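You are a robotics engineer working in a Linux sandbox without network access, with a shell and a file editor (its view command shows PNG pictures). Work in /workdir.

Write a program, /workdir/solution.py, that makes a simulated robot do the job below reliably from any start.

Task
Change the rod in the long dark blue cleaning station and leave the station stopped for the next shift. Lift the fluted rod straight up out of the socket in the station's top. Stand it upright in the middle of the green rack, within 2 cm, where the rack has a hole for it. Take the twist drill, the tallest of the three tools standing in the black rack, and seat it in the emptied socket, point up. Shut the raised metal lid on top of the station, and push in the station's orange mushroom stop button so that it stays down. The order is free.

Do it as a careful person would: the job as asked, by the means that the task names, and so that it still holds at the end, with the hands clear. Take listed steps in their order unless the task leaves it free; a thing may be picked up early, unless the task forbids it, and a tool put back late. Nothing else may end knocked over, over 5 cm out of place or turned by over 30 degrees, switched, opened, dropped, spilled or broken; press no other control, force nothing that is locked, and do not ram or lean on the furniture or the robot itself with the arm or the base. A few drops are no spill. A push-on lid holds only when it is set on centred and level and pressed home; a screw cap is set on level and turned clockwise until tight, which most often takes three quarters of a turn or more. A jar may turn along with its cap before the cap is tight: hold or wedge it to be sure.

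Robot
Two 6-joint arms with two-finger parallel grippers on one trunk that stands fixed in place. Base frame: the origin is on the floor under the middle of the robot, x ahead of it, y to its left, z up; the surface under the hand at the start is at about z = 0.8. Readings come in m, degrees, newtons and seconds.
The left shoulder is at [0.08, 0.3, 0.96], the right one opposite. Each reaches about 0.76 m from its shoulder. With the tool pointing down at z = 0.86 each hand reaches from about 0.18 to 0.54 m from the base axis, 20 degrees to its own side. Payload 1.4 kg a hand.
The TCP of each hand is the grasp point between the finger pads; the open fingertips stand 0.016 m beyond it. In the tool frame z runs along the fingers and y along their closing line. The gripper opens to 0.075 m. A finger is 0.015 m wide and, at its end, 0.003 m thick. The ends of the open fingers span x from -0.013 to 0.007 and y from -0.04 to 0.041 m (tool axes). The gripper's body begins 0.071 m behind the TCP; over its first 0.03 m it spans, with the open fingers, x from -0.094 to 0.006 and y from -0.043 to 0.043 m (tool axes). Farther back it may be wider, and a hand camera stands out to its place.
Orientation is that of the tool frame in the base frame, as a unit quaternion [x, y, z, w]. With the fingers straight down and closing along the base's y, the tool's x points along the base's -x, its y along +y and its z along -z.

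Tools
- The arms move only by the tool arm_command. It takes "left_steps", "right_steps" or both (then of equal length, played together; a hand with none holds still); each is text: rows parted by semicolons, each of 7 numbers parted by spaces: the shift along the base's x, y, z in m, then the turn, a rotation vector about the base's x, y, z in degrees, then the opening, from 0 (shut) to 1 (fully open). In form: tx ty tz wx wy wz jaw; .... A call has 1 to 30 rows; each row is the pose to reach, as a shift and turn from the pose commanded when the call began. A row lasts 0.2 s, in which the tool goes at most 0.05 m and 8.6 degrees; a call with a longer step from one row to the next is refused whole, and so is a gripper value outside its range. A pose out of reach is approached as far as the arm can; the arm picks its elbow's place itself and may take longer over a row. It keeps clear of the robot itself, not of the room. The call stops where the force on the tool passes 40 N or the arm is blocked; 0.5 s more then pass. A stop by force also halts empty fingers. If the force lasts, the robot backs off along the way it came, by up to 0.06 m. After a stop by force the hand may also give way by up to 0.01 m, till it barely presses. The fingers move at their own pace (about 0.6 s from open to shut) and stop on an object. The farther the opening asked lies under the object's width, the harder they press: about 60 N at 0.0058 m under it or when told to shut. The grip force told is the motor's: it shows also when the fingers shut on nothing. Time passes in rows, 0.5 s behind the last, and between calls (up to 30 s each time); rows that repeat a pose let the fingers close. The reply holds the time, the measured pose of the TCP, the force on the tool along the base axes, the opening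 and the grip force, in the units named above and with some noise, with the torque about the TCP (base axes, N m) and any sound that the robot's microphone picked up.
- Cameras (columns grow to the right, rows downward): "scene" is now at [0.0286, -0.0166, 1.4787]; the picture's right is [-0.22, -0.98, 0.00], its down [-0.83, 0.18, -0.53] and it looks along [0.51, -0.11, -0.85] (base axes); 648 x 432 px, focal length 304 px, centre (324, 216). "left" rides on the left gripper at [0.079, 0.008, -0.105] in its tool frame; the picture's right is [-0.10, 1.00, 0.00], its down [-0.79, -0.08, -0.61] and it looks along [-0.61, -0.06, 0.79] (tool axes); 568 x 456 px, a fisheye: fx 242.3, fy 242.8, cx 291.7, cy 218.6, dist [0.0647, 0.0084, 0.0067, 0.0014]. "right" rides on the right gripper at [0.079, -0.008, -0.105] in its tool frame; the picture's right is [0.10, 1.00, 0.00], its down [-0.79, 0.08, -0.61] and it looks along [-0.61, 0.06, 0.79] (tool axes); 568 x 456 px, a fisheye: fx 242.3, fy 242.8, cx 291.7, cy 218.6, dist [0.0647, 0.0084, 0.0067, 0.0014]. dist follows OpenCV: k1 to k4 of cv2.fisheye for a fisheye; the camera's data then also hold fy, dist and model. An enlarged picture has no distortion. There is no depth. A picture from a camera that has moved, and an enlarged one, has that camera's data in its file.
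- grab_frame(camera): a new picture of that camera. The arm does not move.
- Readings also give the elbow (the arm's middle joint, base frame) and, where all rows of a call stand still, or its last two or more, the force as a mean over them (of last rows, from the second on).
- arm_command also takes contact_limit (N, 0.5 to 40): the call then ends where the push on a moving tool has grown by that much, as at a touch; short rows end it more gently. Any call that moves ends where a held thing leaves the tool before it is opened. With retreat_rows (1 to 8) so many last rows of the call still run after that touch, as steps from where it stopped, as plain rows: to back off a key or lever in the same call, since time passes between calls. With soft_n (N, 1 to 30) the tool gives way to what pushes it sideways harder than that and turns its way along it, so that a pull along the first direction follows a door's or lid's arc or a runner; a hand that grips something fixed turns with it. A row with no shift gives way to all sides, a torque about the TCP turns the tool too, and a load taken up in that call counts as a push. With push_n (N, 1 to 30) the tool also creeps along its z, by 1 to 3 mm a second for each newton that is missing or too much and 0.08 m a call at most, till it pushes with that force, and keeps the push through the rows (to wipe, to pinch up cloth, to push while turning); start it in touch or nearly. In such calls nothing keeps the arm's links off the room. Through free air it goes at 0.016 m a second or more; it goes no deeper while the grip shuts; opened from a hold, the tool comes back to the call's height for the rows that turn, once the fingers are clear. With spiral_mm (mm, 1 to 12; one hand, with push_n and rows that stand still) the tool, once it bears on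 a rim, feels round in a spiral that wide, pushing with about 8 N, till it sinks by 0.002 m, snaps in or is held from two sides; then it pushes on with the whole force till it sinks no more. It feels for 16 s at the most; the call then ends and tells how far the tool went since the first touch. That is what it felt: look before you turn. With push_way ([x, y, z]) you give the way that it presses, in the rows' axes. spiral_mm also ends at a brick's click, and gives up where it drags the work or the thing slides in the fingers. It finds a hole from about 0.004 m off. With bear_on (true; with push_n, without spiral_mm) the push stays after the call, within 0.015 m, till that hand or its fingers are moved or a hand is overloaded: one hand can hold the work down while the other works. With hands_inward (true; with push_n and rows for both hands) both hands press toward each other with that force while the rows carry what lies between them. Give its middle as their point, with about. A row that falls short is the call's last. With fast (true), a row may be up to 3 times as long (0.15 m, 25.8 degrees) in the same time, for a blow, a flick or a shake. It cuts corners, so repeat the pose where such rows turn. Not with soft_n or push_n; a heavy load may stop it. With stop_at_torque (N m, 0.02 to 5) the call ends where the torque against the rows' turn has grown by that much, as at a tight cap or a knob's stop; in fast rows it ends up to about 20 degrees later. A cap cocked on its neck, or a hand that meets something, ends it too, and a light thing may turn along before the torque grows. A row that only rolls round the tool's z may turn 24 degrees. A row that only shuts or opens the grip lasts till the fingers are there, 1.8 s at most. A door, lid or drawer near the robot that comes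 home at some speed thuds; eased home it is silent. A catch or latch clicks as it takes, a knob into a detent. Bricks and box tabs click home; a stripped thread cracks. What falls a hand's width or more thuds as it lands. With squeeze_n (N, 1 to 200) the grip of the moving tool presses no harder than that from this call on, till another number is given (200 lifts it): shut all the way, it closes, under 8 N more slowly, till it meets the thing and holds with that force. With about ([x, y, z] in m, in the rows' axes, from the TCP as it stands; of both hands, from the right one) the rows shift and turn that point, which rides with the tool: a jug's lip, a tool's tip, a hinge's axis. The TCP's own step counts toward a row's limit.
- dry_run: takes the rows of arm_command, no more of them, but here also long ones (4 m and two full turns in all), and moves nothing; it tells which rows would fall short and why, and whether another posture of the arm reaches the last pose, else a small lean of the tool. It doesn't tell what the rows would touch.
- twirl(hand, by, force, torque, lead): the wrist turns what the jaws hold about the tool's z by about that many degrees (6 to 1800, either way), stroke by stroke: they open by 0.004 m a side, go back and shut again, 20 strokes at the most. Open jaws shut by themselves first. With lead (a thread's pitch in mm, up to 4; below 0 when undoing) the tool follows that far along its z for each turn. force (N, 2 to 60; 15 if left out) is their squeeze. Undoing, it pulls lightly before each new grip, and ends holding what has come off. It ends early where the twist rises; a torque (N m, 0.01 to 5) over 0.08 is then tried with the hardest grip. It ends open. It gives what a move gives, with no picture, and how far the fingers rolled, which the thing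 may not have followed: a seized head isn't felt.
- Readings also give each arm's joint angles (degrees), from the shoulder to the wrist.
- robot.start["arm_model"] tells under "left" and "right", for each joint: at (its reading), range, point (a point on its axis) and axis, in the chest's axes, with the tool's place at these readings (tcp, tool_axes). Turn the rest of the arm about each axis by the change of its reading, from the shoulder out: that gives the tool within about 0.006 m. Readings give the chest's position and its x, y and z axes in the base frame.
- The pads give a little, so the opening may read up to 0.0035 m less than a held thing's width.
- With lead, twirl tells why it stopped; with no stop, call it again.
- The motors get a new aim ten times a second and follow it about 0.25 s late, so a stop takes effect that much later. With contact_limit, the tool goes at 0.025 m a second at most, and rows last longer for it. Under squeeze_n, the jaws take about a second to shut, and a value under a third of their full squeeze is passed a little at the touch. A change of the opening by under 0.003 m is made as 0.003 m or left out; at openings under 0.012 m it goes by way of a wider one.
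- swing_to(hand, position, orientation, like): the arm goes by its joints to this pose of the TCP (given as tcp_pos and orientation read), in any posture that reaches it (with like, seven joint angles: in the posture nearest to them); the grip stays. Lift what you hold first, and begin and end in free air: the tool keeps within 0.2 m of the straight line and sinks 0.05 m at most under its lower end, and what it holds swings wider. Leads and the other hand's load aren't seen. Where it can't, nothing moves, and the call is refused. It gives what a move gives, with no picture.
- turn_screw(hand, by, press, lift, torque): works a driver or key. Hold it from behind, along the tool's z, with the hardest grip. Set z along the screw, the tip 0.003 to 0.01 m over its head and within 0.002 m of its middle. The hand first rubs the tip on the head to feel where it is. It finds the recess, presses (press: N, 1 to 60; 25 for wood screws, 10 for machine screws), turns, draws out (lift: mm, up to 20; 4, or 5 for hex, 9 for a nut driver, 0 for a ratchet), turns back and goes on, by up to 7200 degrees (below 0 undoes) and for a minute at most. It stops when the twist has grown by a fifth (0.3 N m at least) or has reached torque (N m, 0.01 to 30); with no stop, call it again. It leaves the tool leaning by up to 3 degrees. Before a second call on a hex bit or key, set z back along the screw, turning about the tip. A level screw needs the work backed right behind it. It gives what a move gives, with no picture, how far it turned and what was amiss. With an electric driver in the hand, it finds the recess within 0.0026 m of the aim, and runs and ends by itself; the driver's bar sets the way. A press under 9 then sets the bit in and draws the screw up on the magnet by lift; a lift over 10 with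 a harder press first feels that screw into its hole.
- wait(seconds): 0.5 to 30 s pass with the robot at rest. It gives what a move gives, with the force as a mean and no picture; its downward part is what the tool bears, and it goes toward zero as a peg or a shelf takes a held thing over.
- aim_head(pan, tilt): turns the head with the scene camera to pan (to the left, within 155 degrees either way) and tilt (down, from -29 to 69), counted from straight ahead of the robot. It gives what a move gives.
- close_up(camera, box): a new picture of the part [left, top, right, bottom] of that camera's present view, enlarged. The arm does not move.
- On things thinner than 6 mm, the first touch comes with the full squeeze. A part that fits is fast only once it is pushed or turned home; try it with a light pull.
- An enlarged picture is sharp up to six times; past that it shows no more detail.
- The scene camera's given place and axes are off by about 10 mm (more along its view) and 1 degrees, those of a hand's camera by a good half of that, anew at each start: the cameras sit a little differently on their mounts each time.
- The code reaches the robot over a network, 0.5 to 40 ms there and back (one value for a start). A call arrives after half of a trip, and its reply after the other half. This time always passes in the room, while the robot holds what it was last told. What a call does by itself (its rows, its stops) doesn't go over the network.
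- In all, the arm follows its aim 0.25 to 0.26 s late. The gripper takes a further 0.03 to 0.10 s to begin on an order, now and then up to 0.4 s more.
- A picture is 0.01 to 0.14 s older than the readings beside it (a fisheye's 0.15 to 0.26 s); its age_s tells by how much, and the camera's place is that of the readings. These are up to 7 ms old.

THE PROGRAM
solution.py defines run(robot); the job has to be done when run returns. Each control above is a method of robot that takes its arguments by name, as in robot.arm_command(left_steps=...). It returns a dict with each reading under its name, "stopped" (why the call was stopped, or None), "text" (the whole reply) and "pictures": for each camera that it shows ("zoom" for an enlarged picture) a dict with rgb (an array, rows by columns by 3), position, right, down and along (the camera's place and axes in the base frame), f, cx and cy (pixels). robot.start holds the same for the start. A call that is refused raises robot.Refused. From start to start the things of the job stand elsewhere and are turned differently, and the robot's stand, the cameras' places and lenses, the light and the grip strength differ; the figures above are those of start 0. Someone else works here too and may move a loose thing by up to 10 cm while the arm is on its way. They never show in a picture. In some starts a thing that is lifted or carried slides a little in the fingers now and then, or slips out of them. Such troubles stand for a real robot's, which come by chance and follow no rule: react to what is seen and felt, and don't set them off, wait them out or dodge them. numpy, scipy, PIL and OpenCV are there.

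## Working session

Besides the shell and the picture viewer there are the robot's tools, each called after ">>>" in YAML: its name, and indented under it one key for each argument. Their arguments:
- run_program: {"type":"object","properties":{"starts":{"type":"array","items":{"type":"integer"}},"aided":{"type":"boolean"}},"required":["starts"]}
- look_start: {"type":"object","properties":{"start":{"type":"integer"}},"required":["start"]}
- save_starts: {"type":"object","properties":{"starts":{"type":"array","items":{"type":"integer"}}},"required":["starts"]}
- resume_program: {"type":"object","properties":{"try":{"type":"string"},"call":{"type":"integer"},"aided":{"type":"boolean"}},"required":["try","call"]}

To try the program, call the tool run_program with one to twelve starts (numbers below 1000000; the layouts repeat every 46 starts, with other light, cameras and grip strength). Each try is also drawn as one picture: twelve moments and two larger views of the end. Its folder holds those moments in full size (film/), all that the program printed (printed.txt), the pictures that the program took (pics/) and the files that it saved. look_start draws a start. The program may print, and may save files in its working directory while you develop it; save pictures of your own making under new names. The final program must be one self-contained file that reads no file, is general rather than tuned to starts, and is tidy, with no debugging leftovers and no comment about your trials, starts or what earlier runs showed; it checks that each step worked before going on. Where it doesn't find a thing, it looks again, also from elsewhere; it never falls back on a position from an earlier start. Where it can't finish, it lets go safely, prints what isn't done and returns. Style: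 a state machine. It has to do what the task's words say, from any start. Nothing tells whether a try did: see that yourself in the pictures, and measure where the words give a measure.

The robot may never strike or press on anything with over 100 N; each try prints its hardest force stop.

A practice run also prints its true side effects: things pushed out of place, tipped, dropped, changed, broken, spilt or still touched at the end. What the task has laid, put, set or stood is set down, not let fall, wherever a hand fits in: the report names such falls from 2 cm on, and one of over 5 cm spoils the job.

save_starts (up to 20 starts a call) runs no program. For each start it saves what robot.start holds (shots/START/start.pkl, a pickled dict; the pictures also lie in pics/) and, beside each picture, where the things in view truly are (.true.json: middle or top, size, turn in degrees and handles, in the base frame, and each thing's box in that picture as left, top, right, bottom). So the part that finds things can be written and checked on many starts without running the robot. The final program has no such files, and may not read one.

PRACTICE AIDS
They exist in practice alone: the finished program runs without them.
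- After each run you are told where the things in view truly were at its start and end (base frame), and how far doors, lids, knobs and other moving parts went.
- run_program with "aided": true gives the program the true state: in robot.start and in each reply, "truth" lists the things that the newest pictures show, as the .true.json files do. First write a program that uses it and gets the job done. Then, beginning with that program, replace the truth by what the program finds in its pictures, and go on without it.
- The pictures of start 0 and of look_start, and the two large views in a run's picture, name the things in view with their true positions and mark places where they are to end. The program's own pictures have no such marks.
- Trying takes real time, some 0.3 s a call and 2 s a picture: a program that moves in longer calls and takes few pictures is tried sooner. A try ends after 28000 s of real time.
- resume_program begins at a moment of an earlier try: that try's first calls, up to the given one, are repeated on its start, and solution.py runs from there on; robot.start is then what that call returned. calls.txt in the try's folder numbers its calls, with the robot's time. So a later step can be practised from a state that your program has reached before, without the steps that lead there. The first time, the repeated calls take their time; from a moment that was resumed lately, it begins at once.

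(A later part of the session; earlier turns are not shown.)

>>> run_program:
  starts: [2,3,4,9,10,11]
  aided: true

```text
start 2: the program ran to its end; ended at 232 s after 179 calls; force stops 0; side effects: none; picture: runs/025_start2/film.png
truly, at the start (base frame, m): fluted ball-nose rod middle [0.742, 0.061, 0.906], turned 0.0 degrees; finished rod rack middle [0.308, 0.12, 0.817], turned 165.0 degrees; carbide drill middle [0.408, -0.119, 0.852], turned 141.0 degrees; station rod socket top [0.742, 0.061, 0.856], turned 0.0 degrees; demagnetiser lid middle [0.764, 0.01, 0.946], turned to 105.0 degrees (shut 0.0, open 105.0); station emergency stop middle [0.696, -0.337, 0.899], slid to 0.0 (shut 0.0, open 0.006); thick end mill middle [0.493, 0.348, 0.81], turned -90.0 degrees; red rod tray middle [0.493, 0.36, 0.808], turned 0.0 degrees; green rod tray middle [0.493, 0.22, 0.808], turned 0.0 degrees; grey rod tray middle [0.535, -0.32, 0.808], turned 0.0 degrees; carbide rod blank middle [0.535, -0.358, 0.809], turned -90.0 degrees; short end mill middle [0.281, 0.167, 0.844], turned 165.0 degrees; short end mill middle [0.446, -0.119, 0.844], turned -125.0 degrees; incoming rod rack middle [0.408, -0.1, 0.817], turned 0.0 degrees; short end mill middle [0.37, -0.081, 0.844], turned 47.0 degrees
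truly, at the end (base frame, m): fluted ball-nose rod middle [0.308, 0.121, 0.858], turned -77.0 degrees; finished rod rack middle [0.308, 0.12, 0.817], turned 165.0 degrees; carbide drill middle [0.742, 0.061, 0.901], turned -138.0 degrees; station rod socket top [0.742, 0.061, 0.856], turned 0.0 degrees; demagnetiser lid middle [0.764, -0.073, 0.874], turned to -0.0 degrees (shut 0.0, open 105.0); station emergency stop middle [0.696, -0.337, 0.893], slid to 0.006 (shut 0.0, open 0.006)
truly, parts that move: demagnetiser lid turns from 0 (shut) to 105 (open) degrees: 105 at the start, -0 to 105 on the way, -0 at the end; station emergency stop slides from 0 (shut) to 6 (open) mm: 0 at the start, 0 to 6 on the way, 6 at the end; station power selector turns from 0 (shut) to 60 (open) degrees: 60 at the start, 60 to 60 on the way, 60 at the end; gauge lifting lever slides from 0 (shut) to 22 (open) mm: -0 at the start, -0 to -0 on the way, -0 at the end; blow button slides from 0 (shut) to 4 (open) mm: -0 at the start, -0 to -0 on the way, -0 at the end; stop button slides from 0 (shut) to 4 (open) mm: -0 at the start, -0 to -0 on the way, -0 at the end; demag button slides from 0 (shut) to 4 (open) mm: -0 at the start, -0 to -0 on the way, -0 at the end; reset button slides from 0 (shut) to 4 (open) mm: -0 at the start, -0 to -0 on the way, -0 at the end

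start 3: the program ran to its end; ended at 226 s after 167 calls; force stops 0; side effects: none; picture: runs/025_start3/film.png
truly, at the start (base frame, m): fluted ball-nose rod middle [0.742, 0.061, 0.906], turned 0.0 degrees; finished rod rack middle [0.291, 0.109, 0.817], turned 98.0 degrees; carbide drill middle [0.358, -0.119, 0.852], turned 141.0 degrees; station rod socket top [0.742, 0.061, 0.856], turned 0.0 degrees; demagnetiser lid middle [0.764, 0.01, 0.946], turned to 105.0 degrees (shut 0.0, open 105.0); station emergency stop middle [0.696, -0.337, 0.899], slid to 0.0 (shut 0.0, open 0.006); thick end mill middle [0.443, 0.348, 0.81], turned -90.0 degrees; red rod tray middle [0.443, 0.36, 0.808], turned 0.0 degrees; green rod tray middle [0.443, 0.22, 0.808], turned 0.0 degrees; grey rod tray middle [0.535, -0.32, 0.808], turned 0.0 degrees; carbide rod blank middle [0.535, -0.358, 0.809], turned -90.0 degrees; short end mill middle [0.323, 0.152, 0.844], turned 98.0 degrees; short end mill middle [0.396, -0.119, 0.844], turned -125.0 degrees; incoming rod rack middle [0.358, -0.1, 0.817], turned 0.0 degrees; short end mill middle [0.32, -0.081, 0.844], turned 47.0 degrees
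truly, at the end (base frame, m): fluted ball-nose rod middle [0.291, 0.109, 0.858], turned -60.0 degrees; finished rod rack middle [0.291, 0.109, 0.817], turned 98.0 degrees; carbide drill middle [0.742, 0.061, 0.901], turned -144.0 degrees; station rod socket top [0.742, 0.061, 0.856], turned 0.0 degrees; demagnetiser lid middle [0.764, -0.073, 0.874], turned to -0.0 degrees (shut 0.0, open 105.0); station emergency stop middle [0.696, -0.337, 0.893], slid to 0.006 (shut 0.0, open 0.006)
truly, parts that move: demagnetiser lid turns from 0 (shut) to 105 (open) degrees: 105 at the start, -0 to 105 on the way, -0 at the end; station emergency stop slides from 0 (shut) to 6 (open) mm: 0 at the start, 0 to 6 on the way, 6 at the end; station power selector turns from 0 (shut) to 60 (open) degrees: 60 at the start, 60 to 60 on the way, 60 at the end; gauge lifting lever slides from 0 (shut) to 22 (open) mm: -0 at the start, -0 to -0 on the way, -0 at the end; blow button slides from 0 (shut) to 4 (open) mm: -0 at the start, -0 to -0 on the way, -0 at the end; stop button slides from 0 (shut) to 4 (open) mm: -0 at the start, -0 to -0 on the way, -0 at the end; demag button slides from 0 (shut) to 4 (open) mm: -0 at the start, -0 to -0 on the way, -0 at the end; reset button slides from 0 (shut) to 4 (open) mm: -0 at the start, -0 to -0 on the way, -0 at the end

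start 4: the program ran to its end; ended at 45 s after 39 calls; force stops 0; side effects: none; picture: runs/025_start4/film.png
truly, at the start (base frame, m): fluted ball-nose rod middle [0.742, 0.261, 0.906], turned 0.0 degrees; finished rod rack middle [0.4, 0.257, 0.817], turned 96.0 degrees; carbide drill middle [0.371, 0.081, 0.852], turned 141.0 degrees; station rod socket top [0.742, 0.261, 0.856], turned 0.0 degrees; demagnetiser lid middle [0.764, 0.21, 0.946], turned to 105.0 degrees (shut 0.0, open 105.0); station emergency stop middle [0.696, -0.137, 0.899], slid to 0.0 (shut 0.0, open 0.006); short end mill middle [0.434, 0.299, 0.844], turned 96.0 degrees; green rod tray middle [0.456, 0.42, 0.808], turned 0.0 degrees; short end mill middle [0.333, 0.119, 0.844], turned 47.0 degrees; incoming rod rack middle [0.371, 0.1, 0.817], turned 0.0 degrees; carbide rod blank middle [0.535, -0.158, 0.809], turned -90.0 degrees; short end mill middle [0.409, 0.081, 0.844], turned -125.0 degrees; grey rod tray middle [0.535, -0.12, 0.808], turned 0.0 degrees; thick end mill middle [0.456, 0.548, 0.81], turned -90.0 degrees; red rod tray middle [0.456, 0.56, 0.808], turned 0.0 degrees; packing tube middle [0.5, -0.665, 0.85], turned 0.0 degrees
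truly, at the end (base frame, m): fluted ball-nose rod middle [0.742, 0.261, 0.906], turned 0.0 degrees; finished rod rack middle [0.4, 0.257, 0.817], turned 96.0 degrees; carbide drill middle [0.371, 0.081, 0.852], turned 141.0 degrees; station rod socket top [0.742, 0.261, 0.856], turned 0.0 degrees; demagnetiser lid middle [0.764, 0.21, 0.946], turned to 105.0 degrees (shut 0.0, open 105.0); station emergency stop middle [0.696, -0.137, 0.899], slid to 0.0 (shut 0.0, open 0.006); carbide rod blank middle [0.535, -0.158, 0.809], turned -90.0 degrees; grey rod tray middle [0.535, -0.12, 0.808], turned 0.0 degrees; packing tube middle [0.5, -0.665, 0.85], turned 0.0 degrees; gauge lifting lever middle [0.675, -0.56, 0.876], slid to -0.0 (shut 0.0, open 0.022); short end mill middle [0.409, 0.081, 0.844], turned -125.0 degrees; tube cap middle [0.55, -0.665, 0.901], turned 0.0 degrees; packing tube middle [0.55, -0.665, 0.85], turned 0.0 degrees; tube stand middle [0.55, -0.665, 0.82], turned 0.0 degrees; incoming rod rack middle [0.371, 0.1, 0.817], turned 0.0 degrees; tube cap middle [0.6, -0.665, 0.901], turned 0.0 degrees
truly, parts that move: demagnetiser lid turns from 0 (shut) to 105 (open) degrees: 105 at the start, 105 to 105 on the way, 105 at the end; station emergency stop slides from 0 (shut) to 6 (open) mm: 0 at the start, 0 to 0 on the way, 0 at the end; gauge lifting lever slides from 0 (shut) to 22 (open) mm: -0 at the start, -0 to -0 on the way, -0 at the end
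begin: the left fingertips were not made out
begin: the left fingertips were not made out
begin: the left fingertips were not made out
Not done: the stop button is not pressed.
Not done: the lid is not shut.
Not done: the rod is not in the green rack.
Not done: the drill is not in the socket.

start 9: the program ran to its end; ended at 81 s after 63 calls; force stops 0; side effects: none; picture: runs/025_start9/film.png
truly, at the start (base frame, m): fluted ball-nose rod middle [0.742, 0.211, 0.906], turned 0.0 degrees; finished rod rack middle [0.377, 0.27, 0.817], turned 25.0 degrees; carbide drill middle [0.45, -0.042, 0.852], turned 141.0 degrees; station rod socket top [0.742, 0.211, 0.856], turned 0.0 degrees; demagnetiser lid middle [0.764, 0.16, 0.946], turned to 105.0 degrees (shut 0.0, open 105.0); station emergency stop middle [0.696, -0.187, 0.899], slid to 0.0 (shut 0.0, open 0.006); short end mill middle [0.427, 0.251, 0.844], turned 25.0 degrees; green rod tray middle [0.535, 0.297, 0.808], turned 0.0 degrees; carbide rod blank middle [0.535, -0.208, 0.809], turned -90.0 degrees; grey rod tray middle [0.535, -0.17, 0.808], turned 0.0 degrees; thick end mill middle [0.535, 0.425, 0.81], turned -90.0 degrees; red rod tray middle [0.535, 0.437, 0.808], turned 0.0 degrees; short end mill middle [0.488, -0.042, 0.844], turned -125.0 degrees; incoming rod rack middle [0.45, -0.023, 0.817], turned 0.0 degrees; short end mill middle [0.412, -0.004, 0.844], turned 47.0 degrees; blow button middle [0.761, -0.222, 0.882], slid to -0.0 (shut 0.0, open 0.004)
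truly, at the end (base frame, m): fluted ball-nose rod middle [0.742, 0.211, 0.906], turned 0.0 degrees; finished rod rack middle [0.377, 0.27, 0.817], turned 25.0 degrees; carbide drill middle [0.45, -0.042, 0.852], turned 141.0 degrees; station rod socket top [0.742, 0.211, 0.856], turned 0.0 degrees; demagnetiser lid middle [0.764, 0.16, 0.946], turned to 105.0 degrees (shut 0.0, open 105.0); station emergency stop middle [0.696, -0.187, 0.899], slid to 0.0 (shut 0.0, open 0.006)
truly, parts that move: demagnetiser lid turns from 0 (shut) to 105 (open) degrees: 105 at the start, 105 to 105 on the way, 105 at the end; station emergency stop slides from 0 (shut) to 6 (open) mm: 0 at the start, 0 to 0 on the way, 0 at the end; blow button slides from 0 (shut) to 4 (open) mm: -0 at the start, -0 to -0 on the way, -0 at the end; gauge lifting lever slides from 0 (shut) to 22 (open) mm: -0 at the start, -0 to -0 on the way, -0 at the end
begin: the right fingertips were not made out
begin: the right fingertips were not made out
begin: the right fingertips were not made out
Not done: the stop button is not pressed.
Not done: the lid is not shut.
Not done: the rod is not in the green rack.
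Not done: the drill is not in the socket.

start 10: the program ran to its end; ended at 218 s after 163 calls; force stops 0; side effects: none; picture: runs/025_start10/film.png
truly, at the start (base frame, m): fluted ball-nose rod middle [0.742, 0.261, 0.906], turned 0.0 degrees; finished rod rack middle [0.406, 0.266, 0.817], turned 179.0 degrees; carbide drill middle [0.332, 0.081, 0.852], turned 141.0 degrees; station rod socket top [0.742, 0.261, 0.856], turned 0.0 degrees; demagnetiser lid middle [0.764, 0.21, 0.946], turned to 105.0 degrees (shut 0.0, open 105.0); station emergency stop middle [0.696, -0.137, 0.899], slid to 0.0 (shut 0.0, open 0.006); short end mill middle [0.368, 0.304, 0.844], turned 179.0 degrees; green rod tray middle [0.417, 0.42, 0.808], turned 0.0 degrees; short end mill middle [0.294, 0.119, 0.844], turned 47.0 degrees; carbide rod blank middle [0.535, -0.158, 0.809], turned -90.0 degrees; incoming rod rack middle [0.332, 0.1, 0.817], turned 0.0 degrees; short end mill middle [0.37, 0.081, 0.844], turned -125.0 degrees; grey rod tray middle [0.535, -0.12, 0.808], turned 0.0 degrees; thick end mill middle [0.417, 0.548, 0.81], turned -90.0 degrees; red rod tray middle [0.417, 0.56, 0.808], turned 0.0 degrees; packing tube middle [0.5, -0.665, 0.85], turned 0.0 degrees
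truly, at the end (base frame, m): fluted ball-nose rod middle [0.406, 0.266, 0.858], turned 2.0 degrees; finished rod rack middle [0.406, 0.266, 0.817], turned 179.0 degrees; carbide drill middle [0.742, 0.261, 0.901], turned 99.0 degrees; station rod socket top [0.742, 0.261, 0.856], turned 0.0 degrees; demagnetiser lid middle [0.764, 0.127, 0.874], turned to -0.0 degrees (shut 0.0, open 105.0); station emergency stop middle [0.696, -0.137, 0.893], slid to 0.006 (shut 0.0, open 0.006); thick end mill middle [0.417, 0.548, 0.81], turned -90.0 degrees; red rod tray middle [0.417, 0.56, 0.808], turned 0.0 degrees; green rod tray middle [0.417, 0.42, 0.808], turned 0.0 degrees; short end mill middle [0.368, 0.304, 0.844], turned 179.0 degrees; tube cap middle [0.5, -0.665, 0.901], turned 0.0 degrees; packing tube middle [0.5, -0.665, 0.85], turned 0.0 degrees
truly, parts that move: demagnetiser lid turns from 0 (shut) to 105 (open) degrees: 105 at the start, -0 to 105 on the way, -0 at the end; station emergency stop slides from 0 (shut) to 6 (open) mm: 0 at the start, 0 to 6 on the way, 6 at the end; gauge lifting lever slides from 0 (shut) to 22 (open) mm: -0 at the start, -0 to -0 on the way, -0 at the end; station power selector turns from 0 (shut) to 60 (open) degrees: 60 at the start, 60 to 60 on the way, 60 at the end; blow button slides from 0 (shut) to 4 (open) mm: -0 at the start, -0 to -0 on the way, -0 at the end; stop button slides from 0 (shut) to 4 (open) mm: -0 at the start, -0 to -0 on the way, -0 at the end; demag button slides from 0 (shut) to 4 (open) mm: -0 at the start, -0 to -0 on the way, -0 at the end; reset button slides from 0 (shut) to 4 (open) mm: -0 at the start, -0 to -0 on the way, -0 at the end

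start 11: the program ran to its end; ended at 203 s after 152 calls; force stops 0; side effects: none; picture: runs/025_start11/film.png
truly, at the start (base frame, m): fluted ball-nose rod middle [0.742, 0.061, 0.906], turned 0.0 degrees; finished rod rack middle [0.349, 0.056, 0.817], turned -98.0 degrees; carbide drill middle [0.45, -0.184, 0.852], turned 141.0 degrees; station rod socket top [0.742, 0.061, 0.856], turned 0.0 degrees; demagnetiser lid middle [0.764, 0.01, 0.946], turned to 105.0 degrees (shut 0.0, open 105.0); station emergency stop middle [0.696, -0.337, 0.899], slid to 0.0 (shut 0.0, open 0.006); short end mill middle [0.488, -0.184, 0.844], turned -125.0 degrees; incoming rod rack middle [0.45, -0.165, 0.817], turned 0.0 degrees; short end mill middle [0.412, -0.146, 0.844], turned 47.0 degrees; grey rod tray middle [0.535, -0.32, 0.808], turned 0.0 degrees; thick end mill middle [0.535, 0.283, 0.81], turned -90.0 degrees; red rod tray middle [0.535, 0.295, 0.808], turned 0.0 degrees; carbide rod blank middle [0.535, -0.358, 0.809], turned -90.0 degrees; green rod tray middle [0.535, 0.155, 0.808], turned 0.0 degrees; short end mill middle [0.306, 0.024, 0.844], turned -98.0 degrees
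truly, at the end (base frame, m): fluted ball-nose rod middle [0.348, 0.057, 0.858], turned -25.0 degrees; finished rod rack middle [0.349, 0.056, 0.817], turned -98.0 degrees; carbide drill middle [0.45, -0.184, 0.852], turned 141.0 degrees; station rod socket top [0.742, 0.061, 0.856], turned 0.0 degrees; demagnetiser lid middle [0.764, -0.073, 0.874], turned to -0.0 degrees (shut 0.0, open 105.0); station emergency stop middle [0.696, -0.337, 0.893], slid to 0.006 (shut 0.0, open 0.006)
truly, parts that move: demagnetiser lid turns from 0 (shut) to 105 (open) degrees: 105 at the start, -0 to 105 on the way, -0 at the end; station emergency stop slides from 0 (shut) to 6 (open) mm: 0 at the start, 0 to 6 on the way, 6 at the end; station power selector turns from 0 (shut) to 60 (open) degrees: 60 at the start, 60 to 60 on the way, 60 at the end; gauge lifting lever slides from 0 (shut) to 22 (open) mm: -0 at the start, -0 to -0 on the way, -0 at the end; blow button slides from 0 (shut) to 4 (open) mm: -0 at the start, -0 to -0 on the way, -0 at the end; stop button slides from 0 (shut) to 4 (open) mm: -0 at the start, -0 to -0 on the way, -0 at the end; demag button slides from 0 (shut) to 4 (open) mm: -0 at the start, -0 to -0 on the way, -0 at the end; reset button slides from 0 (shut) to 4 (open) mm: -0 at the start, -0 to -0 on the way, -0 at the end
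take_piece: the fingers missed the drill
The drill does not stand in the black rack.
Not done: the drill is not in the socket.
```

```bash
cd /workdir; ls; ls runs | tail -12; wc -l src/*.py; cat src/p1_core.py src/p2_vision.py
```

```text
__pycache__
dev
kin.py
kin2.py
mont.py
old
pics
runs
shots
solution.py
src
start0
tab.py
tab2.py
023_start25
023_start27
023_start28
023_start29
023_start3
024_start2
025_start10
025_start11
025_start2
025_start3
025_start4
025_start9
  207 src/p1_core.py
  399 src/p2_vision.py
  233 src/p3_arm.py
  104 src/p4_plan.py
  513 src/p5_job.py
 1456 total
"""Changes the rod in the cleaning station, shuts its lid and presses its stop button."""
import collections
import contextlib
import copy
import dataclasses
import itertools

import cv2
import numpy as np
from scipy import ndimage
from scipy.optimize import least_squares, lsq_linear
from scipy.spatial.transform import Rotation

UP = np.array([0.0, 0.0, 1.0])
TABLE = 0.8

# The arm: shoulder, link lengths, joint ranges, stiffness (N m / rad) and friction as an angle,
# which at the shoulder grows with each metre of reach.
SHOULDER = np.array([0.06, 0.3, 0.96])
SHOULDER_OUT, UPPER_ARM, WRIST = 0.02, 0.264, 0.0738
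FOREARM = np.array([-0.06, 0.0, 0.245])
HAND = np.array([0.044, 0.0, 0.1665])
JOINT_LOW = np.radians([-148, -88, 25, -88, -88, -118])
JOINT_HIGH = np.radians([148, 118, 175, 88, 88, 118])
STIFFNESS = np.array([80.0, 80.0, 80.0, 10.0, 10.0, 10.0])
FRICTION = np.radians([0.2, 0.0, 0.5, 0.5, 0.2, 0.25])
FRICTION_BY_REACH = np.radians([0.0, 1.4, 0.0, 0.0, 0.0, 0.0])
FULL_OPENING = 0.075

# The way from which each joint comes to a fine position, and how far it draws back to do so.
APPROACH = np.array([1, 1, -1, 1, 1, 1])
RUN_UP = np.radians([0.6, 0.0, 0.7, 0.7, 0.7, 0.7])


class Trouble(Exception):
    """A step did not work out."""


def unit(v):
    return v / np.linalg.norm(v, axis=-1, keepdims=True)


def turn(rotvec):
    return Rotation.from_rotvec(rotvec).as_matrix()


def rotvec(matrix):
    return Rotation.from_matrix(matrix).as_rotvec()


def spin(axis, angle):
    """The rotation about the x, y or z axis (0, 1, 2)."""
    i, j = (axis + 1) % 3, (axis + 2) % 3
    matrix = np.eye(3)
    matrix[i, i] = matrix[j, j] = np.cos(angle)
    matrix[j, i] = np.sin(angle)
    matrix[i, j] = -matrix[j, i]
    return matrix


def align(a, b):
    """The shortest rotation that takes direction a to direction b."""
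    axis = np.cross(a, b)
    size = np.linalg.norm(axis)
    return turn(axis * np.arctan2(size, a @ b) / max(size, 1e-12))


def facing(heading, pitch):
    """Tool axes for fingers that point along a heading, pitched below level (degrees)."""
    return spin(2, np.radians(heading)) @ spin(1, np.radians(90 + pitch))


def level(heading):
    return np.array([np.cos(np.radians(heading)), np.sin(np.radians(heading)), 0.0])


class Frame:
    """The place and axes of a thing."""

    def __init__(self, origin, axes=None):
        self.origin = np.array(origin, float)
        self.axes = np.eye(3) if axes is None else axes

    def __call__(self, local):
        return self.origin + np.asarray(local, float) @ self.axes.T

    def __mul__(self, other):
        return Frame(self(other.origin), self.axes @ other.axes)

    def local(self, points):
        return (np.asarray(points, float) - self.origin) @ self.axes

    def inverse(self):
        return Frame(self.local(np.zeros(3)), self.axes.T)

    def moved(self, change):
        """This frame shifted and turned along its own axes."""
        return self * Frame(change[:3], turn(change[3:]))

    def shifted(self, shift):
        return Frame(self.origin + shift, self.axes)

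    @property
    def up(self):
        return self.axes[:, 2]


def chain(side, q):
    """The tool's frame, and each joint's place and axis at these joint angles."""
    base = spin(2, q[0])
    first = SHOULDER * [1, side, 1]
    shoulder = first + base[:, 0] * SHOULDER_OUT
    elbow = shoulder + (base @ spin(1, q[1]))[:, 2] * UPPER_ARM
    wrist = elbow + base @ spin(1, q[1] + q[2]) @ FOREARM
    link = base @ spin(1, q[1] + q[2] + q[3])
    hand = wrist + link[:, 2] * WRIST
    axes = link @ spin(0, q[4]) @ spin(2, q[5])
    places = np.array([first, shoulder, elbow, wrist, hand, hand])
    hinges = np.array([UP, base[:, 1], base[:, 1], base[:, 1], link[:, 0], axes[:, 2]])
    return Frame(hand + axes @ HAND, axes), places, hinges


def jacobian(side, q, point):
    _, places, hinges = chain(side, q)
    return np.vstack([np.cross(hinges, point - places).T, hinges.T])


def solve(side, tool):
    """The joint angles that come nearest to a tool pose, and how much farther the arm could stretch."""
    hand = tool(-HAND) - SHOULDER * [1, side, 1]
    swivel = np.arctan2(hand[1], hand[0])
    local = spin(2, -swivel) @ tool.axes
    pitch = (np.arctan2(local[0, 2], local[2, 2]) + np.pi / 2) % (2 * np.pi) - np.pi / 2
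    out = np.hypot(hand[0], hand[1]) - SHOULDER_OUT - WRIST * np.sin(pitch)
    rise = hand[2] - WRIST * np.cos(pitch)
    fore, crank = np.linalg.norm(FOREARM), np.arctan2(FOREARM[0], FOREARM[2])
    longest = np.linalg.norm(UPPER_ARM * UP + spin(1, JOINT_LOW[2]) @ FOREARM)
    span = min(np.hypot(out, rise), longest)
    bend = np.arccos(max((span ** 2 - UPPER_ARM ** 2 - fore ** 2) / (2 * UPPER_ARM * fore), -1))
    lean = np.arctan2(out, rise) - np.arctan2(fore * np.sin(bend), UPPER_ARM + fore * np.cos(bend))
    q = [swivel, lean, bend - crank, pitch - lean - bend + crank,
         -np.arcsin(local[1, 2]), np.arctan2(local[1, 0], local[1, 1])]
    return np.array(q), longest - np.hypot(out, rise)


class View:
    """A picture with the place and the lens of the camera that took it."""

    def __init__(self, picture):
        self.rgb = picture['rgb'].astype(np.float32)
        axes = np.array([picture['right'], picture['down'], picture['along']]).T
        self.camera = Frame(picture['position'], Rotation.from_matrix(axes).as_matrix())
        self.focal = np.array([picture['f'], picture.get('fy', picture['f'])])
        self.centre = np.array([picture['cx'], picture['cy']]) - 0.5
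        self.bulge = np.array(picture['dist']) if picture.get('model') == 'fisheye' else None
        self.size = np.array(self.rgb.shape[1::-1])

    def bent(self, angle):
        return angle * np.polyval(np.r_[self.bulge[::-1], 1.0], angle ** 2)

    def project(self, points):
        local = self.camera.local(points)
        if self.bulge is None:
            return local[..., :2] / np.maximum(local[..., 2:], 1e-6) * self.focal + self.centre
        off = np.linalg.norm(local[..., :2], axis=-1, keepdims=True) + 1e-12
        angle = np.minimum(np.arctan2(off, local[..., 2:]), 1.5)
        return local[..., :2] * self.bent(angle) / off * self.focal + self.centre

    def rays(self, pixels):
        flat = (np.asarray(pixels, float) - self.centre) / self.focal
        off = np.linalg.norm(flat, axis=-1, keepdims=True) + 1e-12
        if self.bulge is None:
            angle = np.arctan(off)
        else:
            table = np.linspace(0, 1.5, 600)
            angle = np.interp(off, self.bent(table), table)
        return np.concatenate([flat / off * np.sin(angle), np.cos(angle)], -1) @ self.camera.axes.T

    def meet(self, pixels, frame):
        """Where the rays of these pixels meet a frame's x-y plane, in that frame."""
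        rays, eye = self.rays(pixels) @ frame.axes, frame.local(self.camera.origin)
        return eye - rays * eye[2] / rays[..., 2:]

    def carried(self, motion):
        """The same picture, with the camera's place moved."""
        other = copy.copy(self)
        other.camera = motion * self.camera
        return other

    def box(self, points, least):
        """A square of the picture round these points, at least so many pixels wide."""
        pixels = self.project(points).reshape(-1, 2)
        low, high = np.clip(pixels.min(0), 0, self.size), np.clip(pixels.max(0), 0, self.size)
        half = np.minimum(max(least, (high - low).max()), self.size) / 2
        middle = np.clip((low + high) / 2, half, self.size - half)
        return [int(v) for v in np.r_[middle - half, middle + half]]

    def shows(self, pixels, border=2):
        inside = ((pixels > border) & (pixels < self.size - 1 - border)).all(-1)
        if self.bulge is not None:
            inside &= np.linalg.norm((pixels - self.centre) / self.focal, axis=-1) < 1.15
        return inside

    def sample(self, pixels):
        pixels = pixels.astype(np.float32)
        return cv2.remap(self.rgb, pixels[..., 0], pixels[..., 1], cv2.INTER_LINEAR,
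                         borderMode=cv2.BORDER_REPLICATE)
# The racks: spacing of the holes, their bore and chamfer, and the height of the top.
PITCH, BORE, CHAMFER, RACK_TOP = 0.038, 0.0055, 0.0008, TABLE + 0.034

# The station: height of its top, the ring round the socket, the stop button with its disc, and the
# socket's place as seen from that button along the station's own axes.
STATION_TOP = TABLE + 0.0745
RING_RADIUS, RING_WALL = 0.01255, 0.0004
DISC_RADIUS, CAP_RADIUS, CAP_HEIGHT, CAP_TRAVEL = 0.036, 0.0213, 0.03, 0.006
BUTTON_TO_SOCKET = np.array([0.046, 0.398, 0.0])

ROD_RADIUS, ROD_CHAMFER = 0.005, 0.0005
FINGERTIPS = np.array([[0.004, -0.039, 0.016], [0.004, 0.039, 0.016]])

# Colour blends that tell a thing from its surroundings.
BRIGHT = np.array([0.33, 0.34, 0.33])
GREY_ON_BLUE = np.array([1.0, 0.0, -0.75])
YELLOW = np.array([0.3, 0.7, -1.0])
ORANGE = np.array([1.0, -1.0, 0.0])

# How far a frame may be off along and about its own axes.
LOOSE = np.array([0.03, 0.03, 0.03, 0.1, 0.1, 0.3])
FROM_HEAD = np.array([0.1, 0.1, 0.01, 0.01, 0.01, 0.3])
TIGHT = np.array([0.002, 0.004, 0.002, 0.02, 0.004, 0.02])


def circle(count):
    angles = np.arange(count) * 2 * np.pi / count
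    return np.stack([np.cos(angles), np.sin(angles), np.zeros(count)], 1)


def overhead(view, frame, half, cell):
    """The picture laid onto a frame's x-y plane: colours, what the picture covers, and local places."""
    along = [np.arange(-h, h + cell / 2, cell) for h in np.broadcast_to(half, 2)]
    local = np.stack(np.meshgrid(*along, [0.0], indexing='ij'), -1)[:, :, 0]
    pixels = view.project(frame(local))
    return view.sample(pixels), view.shows(pixels), local


def mean_under(image, mask):
    return cv2.filter2D(image.astype(np.float32), -1, (mask / mask.sum()).astype(np.float32))


def peaks(score, apart, least):
    """Indices of the local maxima of a score, the best first."""
    found = np.argwhere((score == ndimage.maximum_filter(score, apart)) & (score > least))
    return found[np.argsort(-score[tuple(found.T)])]


def settle(frame, misses, spread, scale, guess=None):
    """The frame near this one that makes misses(frame) small; spread is how far it may be off."""
    hop = frame.inverse() * (guess or frame)
    fit = least_squares(lambda x: np.r_[misses(frame.moved(x * spread)), x * scale],
                        np.r_[hop.origin, rotvec(hop.axes)] / spread, loss='soft_l1', f_scale=scale, max_nfev=40)
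    return frame.moved(fit.x * spread)


def outward(view, frame, points, tangents):
    """Pixels of the points of an anticlockwise outline, and its outward normals there."""
    pixels = view.project(frame(points))
    along = unit(view.project(frame(points + 1e-4 * tangents)) - pixels)
    return pixels, along[..., ::-1] * [-1, 1]


def edge_offsets(view, pixels, normals, reach, contrast):
    """How far along each normal the strongest edge lies, in pixels, and its strength; zero for none."""
    offsets = np.arange(-reach - 3, reach + 3.1, 0.5)
    across = pixels[:, None] + normals[:, None] * offsets[:, None]
    strip = np.mean([view.sample(across + k * normals[:, None, ::-1] * [-1, 1]) for k in (-1, 0, 1)], 0)
    strength = contrast(2 * ndimage.gaussian_filter1d(strip, 2.0, axis=1, order=1)[:, 6:-6])
    top = strength.argmax(1)
    inner = np.clip(top, 1, strength.shape[1] - 2)
    before, peak, after = (strength[np.arange(len(top)), inner + k] for k in (-1, 0, 1))
    shift = 0.5 * (after - before) / np.maximum(2 * peak - before - after, 1e-6)
    return offsets[inner + 6] + np.clip(shift, -1, 1) * 0.5, peak * (top == inner)


def fit_outline(view, frame, outline, contrast, reach, spread):
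    """Fits a thing to its outline in a picture. Gives its frame, and which points of the outline were seen.

    outline(eye) gives points and tangents in the thing's frame; contrast rates a colour change outward.
    The search goes by reach across, up and along the line of sight.
    """
    points, tangents = outline(frame.local(view.camera.origin))
    pixels, normals = outward(view, frame, points, tangents)
    way = frame(points.mean(0)) - view.camera.origin
    sight, across = unit(way), unit(np.cross(frame.up, way))
    pixel = np.linalg.norm(way) / view.focal[0]
    blur = max(1.2, max(reach[:2]) / pixel / 20)
    steps = np.array([1, 1, 1.5 * view.focal[0] / np.ptp(pixels, axis=0).max()]) * pixel * blur
    counts = (np.array(reach) / steps).astype(int)
    shifts = np.stack(np.meshgrid(*[np.arange(-n, n + 1) for n in counts]), -1).reshape(-1, 3) * steps
    shifts = shifts @ [across, np.cross(sight, across), sight]
    smooth = copy.copy(view)
    smooth.rgb = cv2.GaussianBlur(view.rgb, (0, 0), blur)
    scores = []
    for some in np.array_split(shifts, len(shifts) // 2000 + 1):
        trial = view.project(frame(points) + some[:, None])
        change = smooth.sample(trial + normals * blur) - smooth.sample(trial - normals * blur)
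        scores.append(np.sqrt(np.maximum(contrast(change), 0) * view.shows(trial)).mean(1))
    fitted = frame.shifted(shifts[np.argmax(np.concatenate(scores))])
    for window in (2 * blur + 2, 3, 2.5):
        points, tangents = outline(fitted.local(view.camera.origin))
        pixels, normals = outward(view, fitted, points, tangents)
        offset, strength = edge_offsets(view, pixels, normals, window, contrast)
        seen = view.shows(pixels) & (strength > max(1.0, 0.15 * np.percentile(strength, 80)))
        found = pixels + normals * offset[:, None]

        def misses(trial):
            return np.sum((view.project(trial(points)) - found) * normals, 1) * seen

        fitted = settle(frame, misses, spread, 0.4, fitted)
    return fitted, seen & (np.abs(misses(fitted)) < 0.8)


def brighter(change):
    return change @ BRIGHT


def disc_outline(radius):
    def outline(eye):
        spokes = circle(72)
        return spokes * radius - RING_WALL * np.outer(spokes @ eye > 0, UP), np.cross(UP, spokes)
    return outline


def first_edges(picture, plain):
    """Rows and columns of the edges that the rows of a picture meet after so many cells of plain ground."""
    strength = np.linalg.norm(ndimage.gaussian_filter(picture, (4, 2.5, 0), order=(0, 1, 0)), axis=-1)
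    earlier = np.roll(ndimage.maximum_filter1d(strength, plain), plain // 2 + 8, axis=1)
    return np.nonzero((strength == ndimage.maximum_filter1d(strength, 9))
                      & (strength > 1.2) & (earlier < np.maximum(1.2, strength / 4)))


class Silhouette:
    """The outline of a mirroring rod that stands near a frame's z axis, on the plane there that faces the camera."""

    def __init__(self, view, frame, low, high):
        self.eye = frame.local(view.camera.origin)
        self.aside = unit(np.cross(UP, self.eye))
        self.cell = max(0.5 * np.linalg.norm(self.eye) / view.focal[0], 0.00005)
        count = int(0.01 / self.cell)
        self.across, self.along = np.arange(-count, count + 1) * self.cell, np.arange(low, high, self.cell)
        plane = self.along[:, None, None] * UP + self.across[:, None] * self.aside
        self.picture = view.sample(view.project(frame(plane)))
        self.flanks = []
        for way in (1, -1):
            rows, columns = first_edges(self.picture[:, ::way][:, :count * 6 // 7], count // 8)
            votes = ndimage.gaussian_filter1d(np.bincount(columns, minlength=count).astype(float), 2)
            straight = np.abs(columns - votes.argmax()) <= 4
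            self.flanks.append((self.along[rows[straight]], way * self.across[columns[straight]]))

    def shares(self, low, high):
        """How much of each flank is seen between two heights."""
        return np.array([np.sum((along > low) & (along < high)) for along, _ in self.flanks]) * self.cell / (high - low)

    def sides(self, low, high):
        return np.array([across[(along > low) & (along < high)].mean() for along, across in self.flanks])

    def stands(self):
        """Whether a rod runs through the whole picture."""
        ends = self.along[[0, -1]]
        print('DBG stands', self.shares(*ends), [np.round(1000 * np.median(f[1]), 1) for f in self.flanks if len(f[1])])
        return self.shares(*ends).min() > 0.25 and abs(np.ptp(self.sides(*ends)) - 2 * ROD_RADIUS) < 0.0012

    def foot(self):
        """The middle of the rod's lower end, or None if it is not made out. The rod's width tells its distance."""
        if self.shares(*self.along[[0, -1]]).min() < 0.08:
            return None
        distance, radius = np.hypot(*self.eye[:2]), ROD_RADIUS - ROD_CHAMFER
        offsets = self.across - self.sides(*self.along[[0, -1]]).mean()
        inner = np.abs(offsets) < 0.8 * radius
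        columns, rows = first_edges(self.picture.transpose(1, 0, 2)[inner], 1)
        slope = self.eye[2] / distance
        votes = self.along[rows] + slope * np.sqrt(radius ** 2 - offsets[inner][columns] ** 2)
        ends = np.arange(self.along[0] + 0.003, self.along[-1] - 0.008, self.cell)
        arc = np.sum(np.abs(votes - ends[:, None]) < 3 * self.cell, 1) / inner.sum()
        begins = [np.mean(self.shares(end + 0.0007, end + 0.0037) - self.shares(end - 0.003, end)) for end in ends]
        best = np.argmax(ndimage.gaussian_filter1d(arc, 1.5) + begins)
        end = ends[best]
        print('DBG foot', round(arc[best], 2), round(begins[best], 2), self.shares(end, end + 0.008))
        if min(arc[best], begins[best]) < 0.3 or self.shares(end, end + 0.008).min() < 0.15:
            return None
        sides = self.sides(end, end + 0.008)
        lowest = sides.mean() * self.aside + (end - slope * radius) * UP
        nearest = self.eye + (2 * ROD_RADIUS / np.ptp(sides) - radius / distance) * (lowest - self.eye)
        return nearest - radius * np.cross(self.aside, UP)


def dark_spots(view, frame, half):
    """Hole-sized dark spots on a frame's plane: local places and the colour round each."""
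    cell = 0.001
    colour, seen, local = overhead(view, frame, half, cell)
    shade = np.log(colour.max(-1) + 6)
    across, down = np.mgrid[-12:13, -12:13] * cell
    radius, angle = np.hypot(across, down) / (BORE + CHAMFER), np.arctan2(down, across)
    ring = (radius > 1.3) & (radius < 1.8)
    around = np.sort([mean_under(shade, ring & (np.cos(angle - k * np.pi / 4) > 0.9)) for k in range(8)], 0)
    score = (around[0] + around[1]) / 2 - mean_under(shade, radius < 0.62)
    found = tuple(peaks(score * ndimage.binary_erosion(seen, iterations=8), 15, 0.18)[:80].T)
    return local[found], mean_under(colour, ring)[found]


def greenness(colour):
    return (colour[..., 1] - np.maximum(colour[..., 0], colour[..., 2])) / (colour[..., 1] + 10)


def match_grid(spots, columns, rows, slack):
    """The best grid of holes among the spots: which spots, and their cells counted from the middle."""
    best = (0.0, [], [])
    flat = spots[:, :2]
    terms = np.c_[flat, np.ones(len(flat))]
    last = np.array([columns - 1, rows - 1])
    for corner in flat:
        steps = flat - corner
        near = steps[np.abs(np.log(np.linalg.norm(steps, axis=1) / PITCH + 1e-9)) < slack]
        for a, b in itertools.permutations(near, 2):
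            if (a[0] * b[1] - a[1] * b[0]) < np.cos(1.2 * slack) * np.linalg.norm(a) * np.linalg.norm(b):
                continue
            cells = steps @ np.linalg.inv([a, b])
            for tolerance in (0.2, 0.25, 0.2):
                whole = np.round(cells)
                hit = (np.linalg.norm(cells - whole, axis=1) < tolerance) & (np.abs(whole).max(1) <= 3)
                cells = terms @ np.linalg.lstsq(terms[hit], whole[hit], rcond=None)[0]
            worth = hit * (1 - 2 * np.linalg.norm(cells - whole, axis=1))
            for start in itertools.product(range(1 - columns, 1), range(1 - rows, 1)):
                index = whole - start
                inside = hit & (index >= 0).all(1) & (index <= last).all(1)
                if worth[inside].sum() > best[0] and (np.ptp(index[inside], axis=0) == last).all():
                    best = (worth[inside].sum(), np.flatnonzero(inside), index[inside] - last / 2)
    return best[1:]


class Rack:
    """A block with a grid of holes. Its frame lies in the middle of its top; tools maps holes to heights."""

    depth, rim, opening = 0.026, BORE, 0.03

    def __init__(self, name, rows, green):
        self.name, self.rows, self.green = name, rows, green
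        self.holes = np.array([[i - 1, j - (rows - 1) / 2, 0] for i in range(3) for j in range(rows)]) * PITCH
        self.half = np.array([3, rows]) * PITCH / 2 + 0.001
        self.frame, self.tools, self.overview = None, {}, None

    def find(self, view, near, half, slack, spread):
        """The rack's frame if the picture shows it within half of the frame near, else None."""
        spots, colours = dark_spots(view, near, half)
        spots = spots[(greenness(colours) > 0.1) == self.green]
        used, cells = match_grid(spots, 3, self.rows, slack)
        if len(used) < self.rows + 3:
            return None
        model, places = np.c_[cells * PITCH, np.zeros(len(cells))], spots[used]
        product = (model - model.mean(0)).T @ (places - places.mean(0))
        angle = np.arctan2(product[0, 1] - product[1, 0], product[0, 0] + product[1, 1])
        frame = Frame(near(places.mean(0) - spin(2, angle) @ model.mean(0)), near.axes @ spin(2, angle))
        pixels = view.project(near(places))
        frame = settle(frame, lambda f: (view.project(f(model)) - pixels).ravel(), spread, 1.0)
        if np.median(np.linalg.norm(view.meet(pixels, frame) - model, axis=1)) > 0.002:
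            return None
        alike = np.pi / 2 if self.rows == 3 else np.pi
        return frame * Frame(np.zeros(3), spin(2, -alike * np.round(angle / alike)))

    def outline(self, eye):
        """The edge of each hole's dark part: its bore, or its rim where that hides the chamfer."""
        spokes = circle(16)
        hidden = ((eye - self.holes) @ spokes.T > eye[2])[..., None]
        points = self.holes[:, None] + spokes * BORE + CHAMFER * np.where(hidden, spokes, -UP)
        return points.reshape(-1, 3), np.tile(np.cross(UP, spokes), (len(self.holes), 1))

    def refine(self, view, near, reach, spread):
        """The frame fitted to the holes in the picture, or None if they don't bear it out."""
        frame, seen = fit_outline(view, near, self.outline, brighter, reach, spread)
        print('DBG holes', seen.reshape(-1, 16).sum(1), np.round(1000 * near.local(frame.origin), 1))
        return frame if np.maximum(seen.reshape(-1, 16).sum(1) - 6, 0).sum() >= 20 else None

    def measure_tools(self, views):
        """Tells the height of what stands in each hole from pictures taken from different sides.

        A tool breaks up the plain ground over its hole in each of them, and ends in a tip that glints.
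        """
        heights, offsets = np.arange(0.014, 0.095, 0.001), np.linspace(-0.0065, 0.0065, 27)
        self.tools = {}
        for index, hole in enumerate(self.holes):
            busy, glint = [], []
            for view, frame in views:
                aside = unit(np.cross(UP, frame.local(view.camera.origin) - hole))
                pixels = view.project(frame(hole + heights[:, None, None] * UP + offsets[:, None] * aside))
                shade = ndimage.gaussian_filter(np.log(view.sample(pixels) @ BRIGHT + 15), 0.7)
                core = ndimage.uniform_filter1d(shade[:, 8:-8].mean(1), 5)
                shown = view.shows(pixels).all(1)
                busy.append(np.where(shown, np.ptp(shade, axis=1), np.inf))
                glint.append(np.where(shown, core - np.roll(core, 11), np.inf))
            filled = np.cumsum(np.where(np.min(busy, 0) > 0.2, 1, -2)).argmax()
            if filled > 18:
                self.tools[index] = heights[18 + np.min(glint, 0)[18:filled + 1].argmax()] + 0.003


class Socket:
    """The socket in the station's top, known by the steel ring round it. Its frame has the station's axes."""

    name, depth, rim, opening = 'socket', 0.0185, RING_RADIUS, 0.04
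    holes = np.zeros((1, 3))

    def __init__(self):
        self.frame, self.tools = None, {}

    @staticmethod
    def fit(view, near, reach, spread):
        def contrast(change):
            return -change @ GREY_ON_BLUE + 0.3 * np.linalg.norm(change, axis=-1)

        frame, seen = fit_outline(view, near, disc_outline(RING_RADIUS), contrast, reach, spread)
        print('DBG ring', round(seen.mean(), 2), np.round(1000 * near.local(frame.origin), 1))
        return Frame(frame.origin, align(near.up, frame.up) @ near.axes), seen.mean()

    def refine(self, view, near, reach, spread):
        """The frame fitted to the ring in the picture, or None if it doesn't bear it out."""
        frame, share = self.fit(view, near, reach, spread)
        return frame if share > 0.5 else None

    def find(self, view, near, half, spread):
        """The ring's frame within half of the frame near, or None."""
        cell = 0.001
        colour, seen, local = overhead(view, near, half + 0.02, cell)
        across, down = np.mgrid[-20:21, -20:21] * cell
        radius, angle = np.hypot(across, down) / RING_RADIUS, np.arctan2(down, across)
        grey, steps = colour @ GREY_ON_BLUE, []
        for k in range(8):
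            sector = np.cos(angle - k * np.pi / 4) > 0.9
            steps.append(mean_under(grey, sector & (abs(radius - 0.75) < 0.13))
                         - mean_under(grey, sector & (abs(radius - 1.35) < 0.2)))
        score = np.sort(steps, 0)[1:4].mean(0) * seen
        fits = [self.fit(view, Frame(near(local[tuple(index)]), near.axes), (0.002, 0.002, 0.02), spread)
                for index in peaks(score, 15, 5)[:3]]
        frame, share = max(fits, key=lambda fit: fit[1], default=(None, 0))
        return frame if share > 0.6 else None


def yellowish(colour):
    red, green, blue = np.moveaxis(colour, -1, 0)
    return (blue < 0.8 * green) & (green > 0.75 * red) & (red > 0.8 * green) & (green > 90)


def find_button(view, near, half, spread):
    """The frame of the yellow disc under the orange stop button within half of the frame near, or None."""
    cell = 0.003
    colour, seen, local = overhead(view, near, np.add(half, 0.06), cell)
    red, green, blue = np.moveaxis(colour, -1, 0)
    radius = np.hypot(*np.mgrid[-29:30, -29:30]) * cell

    def share(mask, low, high):
        ring = (radius >= low) & (radius < high)
        return mean_under(mask & seen, ring) / np.maximum(mean_under(seen, ring), 0.5)

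    score = (share(yellowish(colour), 0.02, 0.035) * share(blue > 1.1 * red, 0.042, 0.052)
             * (share((red > 1.2 * green) & (red > 1.4 * blue) & (red > 110), 0, 0.085) > 0.02))
    for index in peaks(score, 15, 0.15)[:2]:
        frame, rim = fit_outline(view, Frame(near(local[tuple(index)]), near.axes), disc_outline(DISC_RADIUS),
                                 lambda change: -change @ YELLOW, (0.012, 0.012, 0.03), spread)
        print('DBG disc', round(rim.mean(), 2), round(score[tuple(index)], 2))
        if rim.mean() > 0.45:
            return Frame(frame.origin, align(near.up, frame.up) @ near.axes)
    return None


def cap_height(view, disc):
    """How high the top of the orange cap stands over its disc, from the cap's far outline."""
    rim = circle(48) * CAP_RADIUS
    rim = rim[rim @ unit(disc.local(view.camera.origin) * [1, 1, 0]) < -0.5 * CAP_RADIUS]
    heights = np.arange(0.012, 0.036, 0.0002)
    orange = view.sample(view.project(disc(rim + heights[:, None, None] * UP))) @ ORANGE
    return heights[np.argmin(ndimage.gaussian_filter1d(orange.mean(1), 2, order=1))]


def station_turn(view, button):
    """The station's turn about the vertical, from the front edge of its blue body."""
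    near = Frame(button + [-0.05, 0.3, 0])
    colour, seen, local = overhead(view, near, (0.2, 0.3), 0.004)
    blue = (colour[..., 2] > 1.45 * colour[..., 0] + 4) & (colour[..., 2] > colour[..., 1]) & seen
    blue = ndimage.binary_opening(blue, np.ones((3, 3)))
    front = local[blue.argmax(0), np.arange(blue.shape[1])][blue.any(0)]
    if len(front) < 40:
        return 0.0
    gap = len(front) // 2
    steps = front[gap:] - front[:-gap]
    return -np.median(np.arctan2(steps[:, 0], steps[:, 1]))


def find_fingertips(shade, middle):
    """Pixels of the open fingertips left and right of a column, where shade is 1 for the ground; or None."""
    labels, _ = ndimage.label(ndimage.binary_opening(shade < 0.65, np.ones((3, 3))))
    lower = labels[-len(labels) // 3:]
    sizes = np.bincount(lower.ravel(), minlength=labels.max() + 1)
    rows, columns = np.nonzero((labels > 0) & (sizes[labels] > 500))
    tips = []
    for side in (columns < middle, columns > middle):
        if not side.any():
            return None
        tips.append([columns[side & (rows <= rows[side].min() + 3)].mean(), rows[side].min()])
    return np.array(tips)
```

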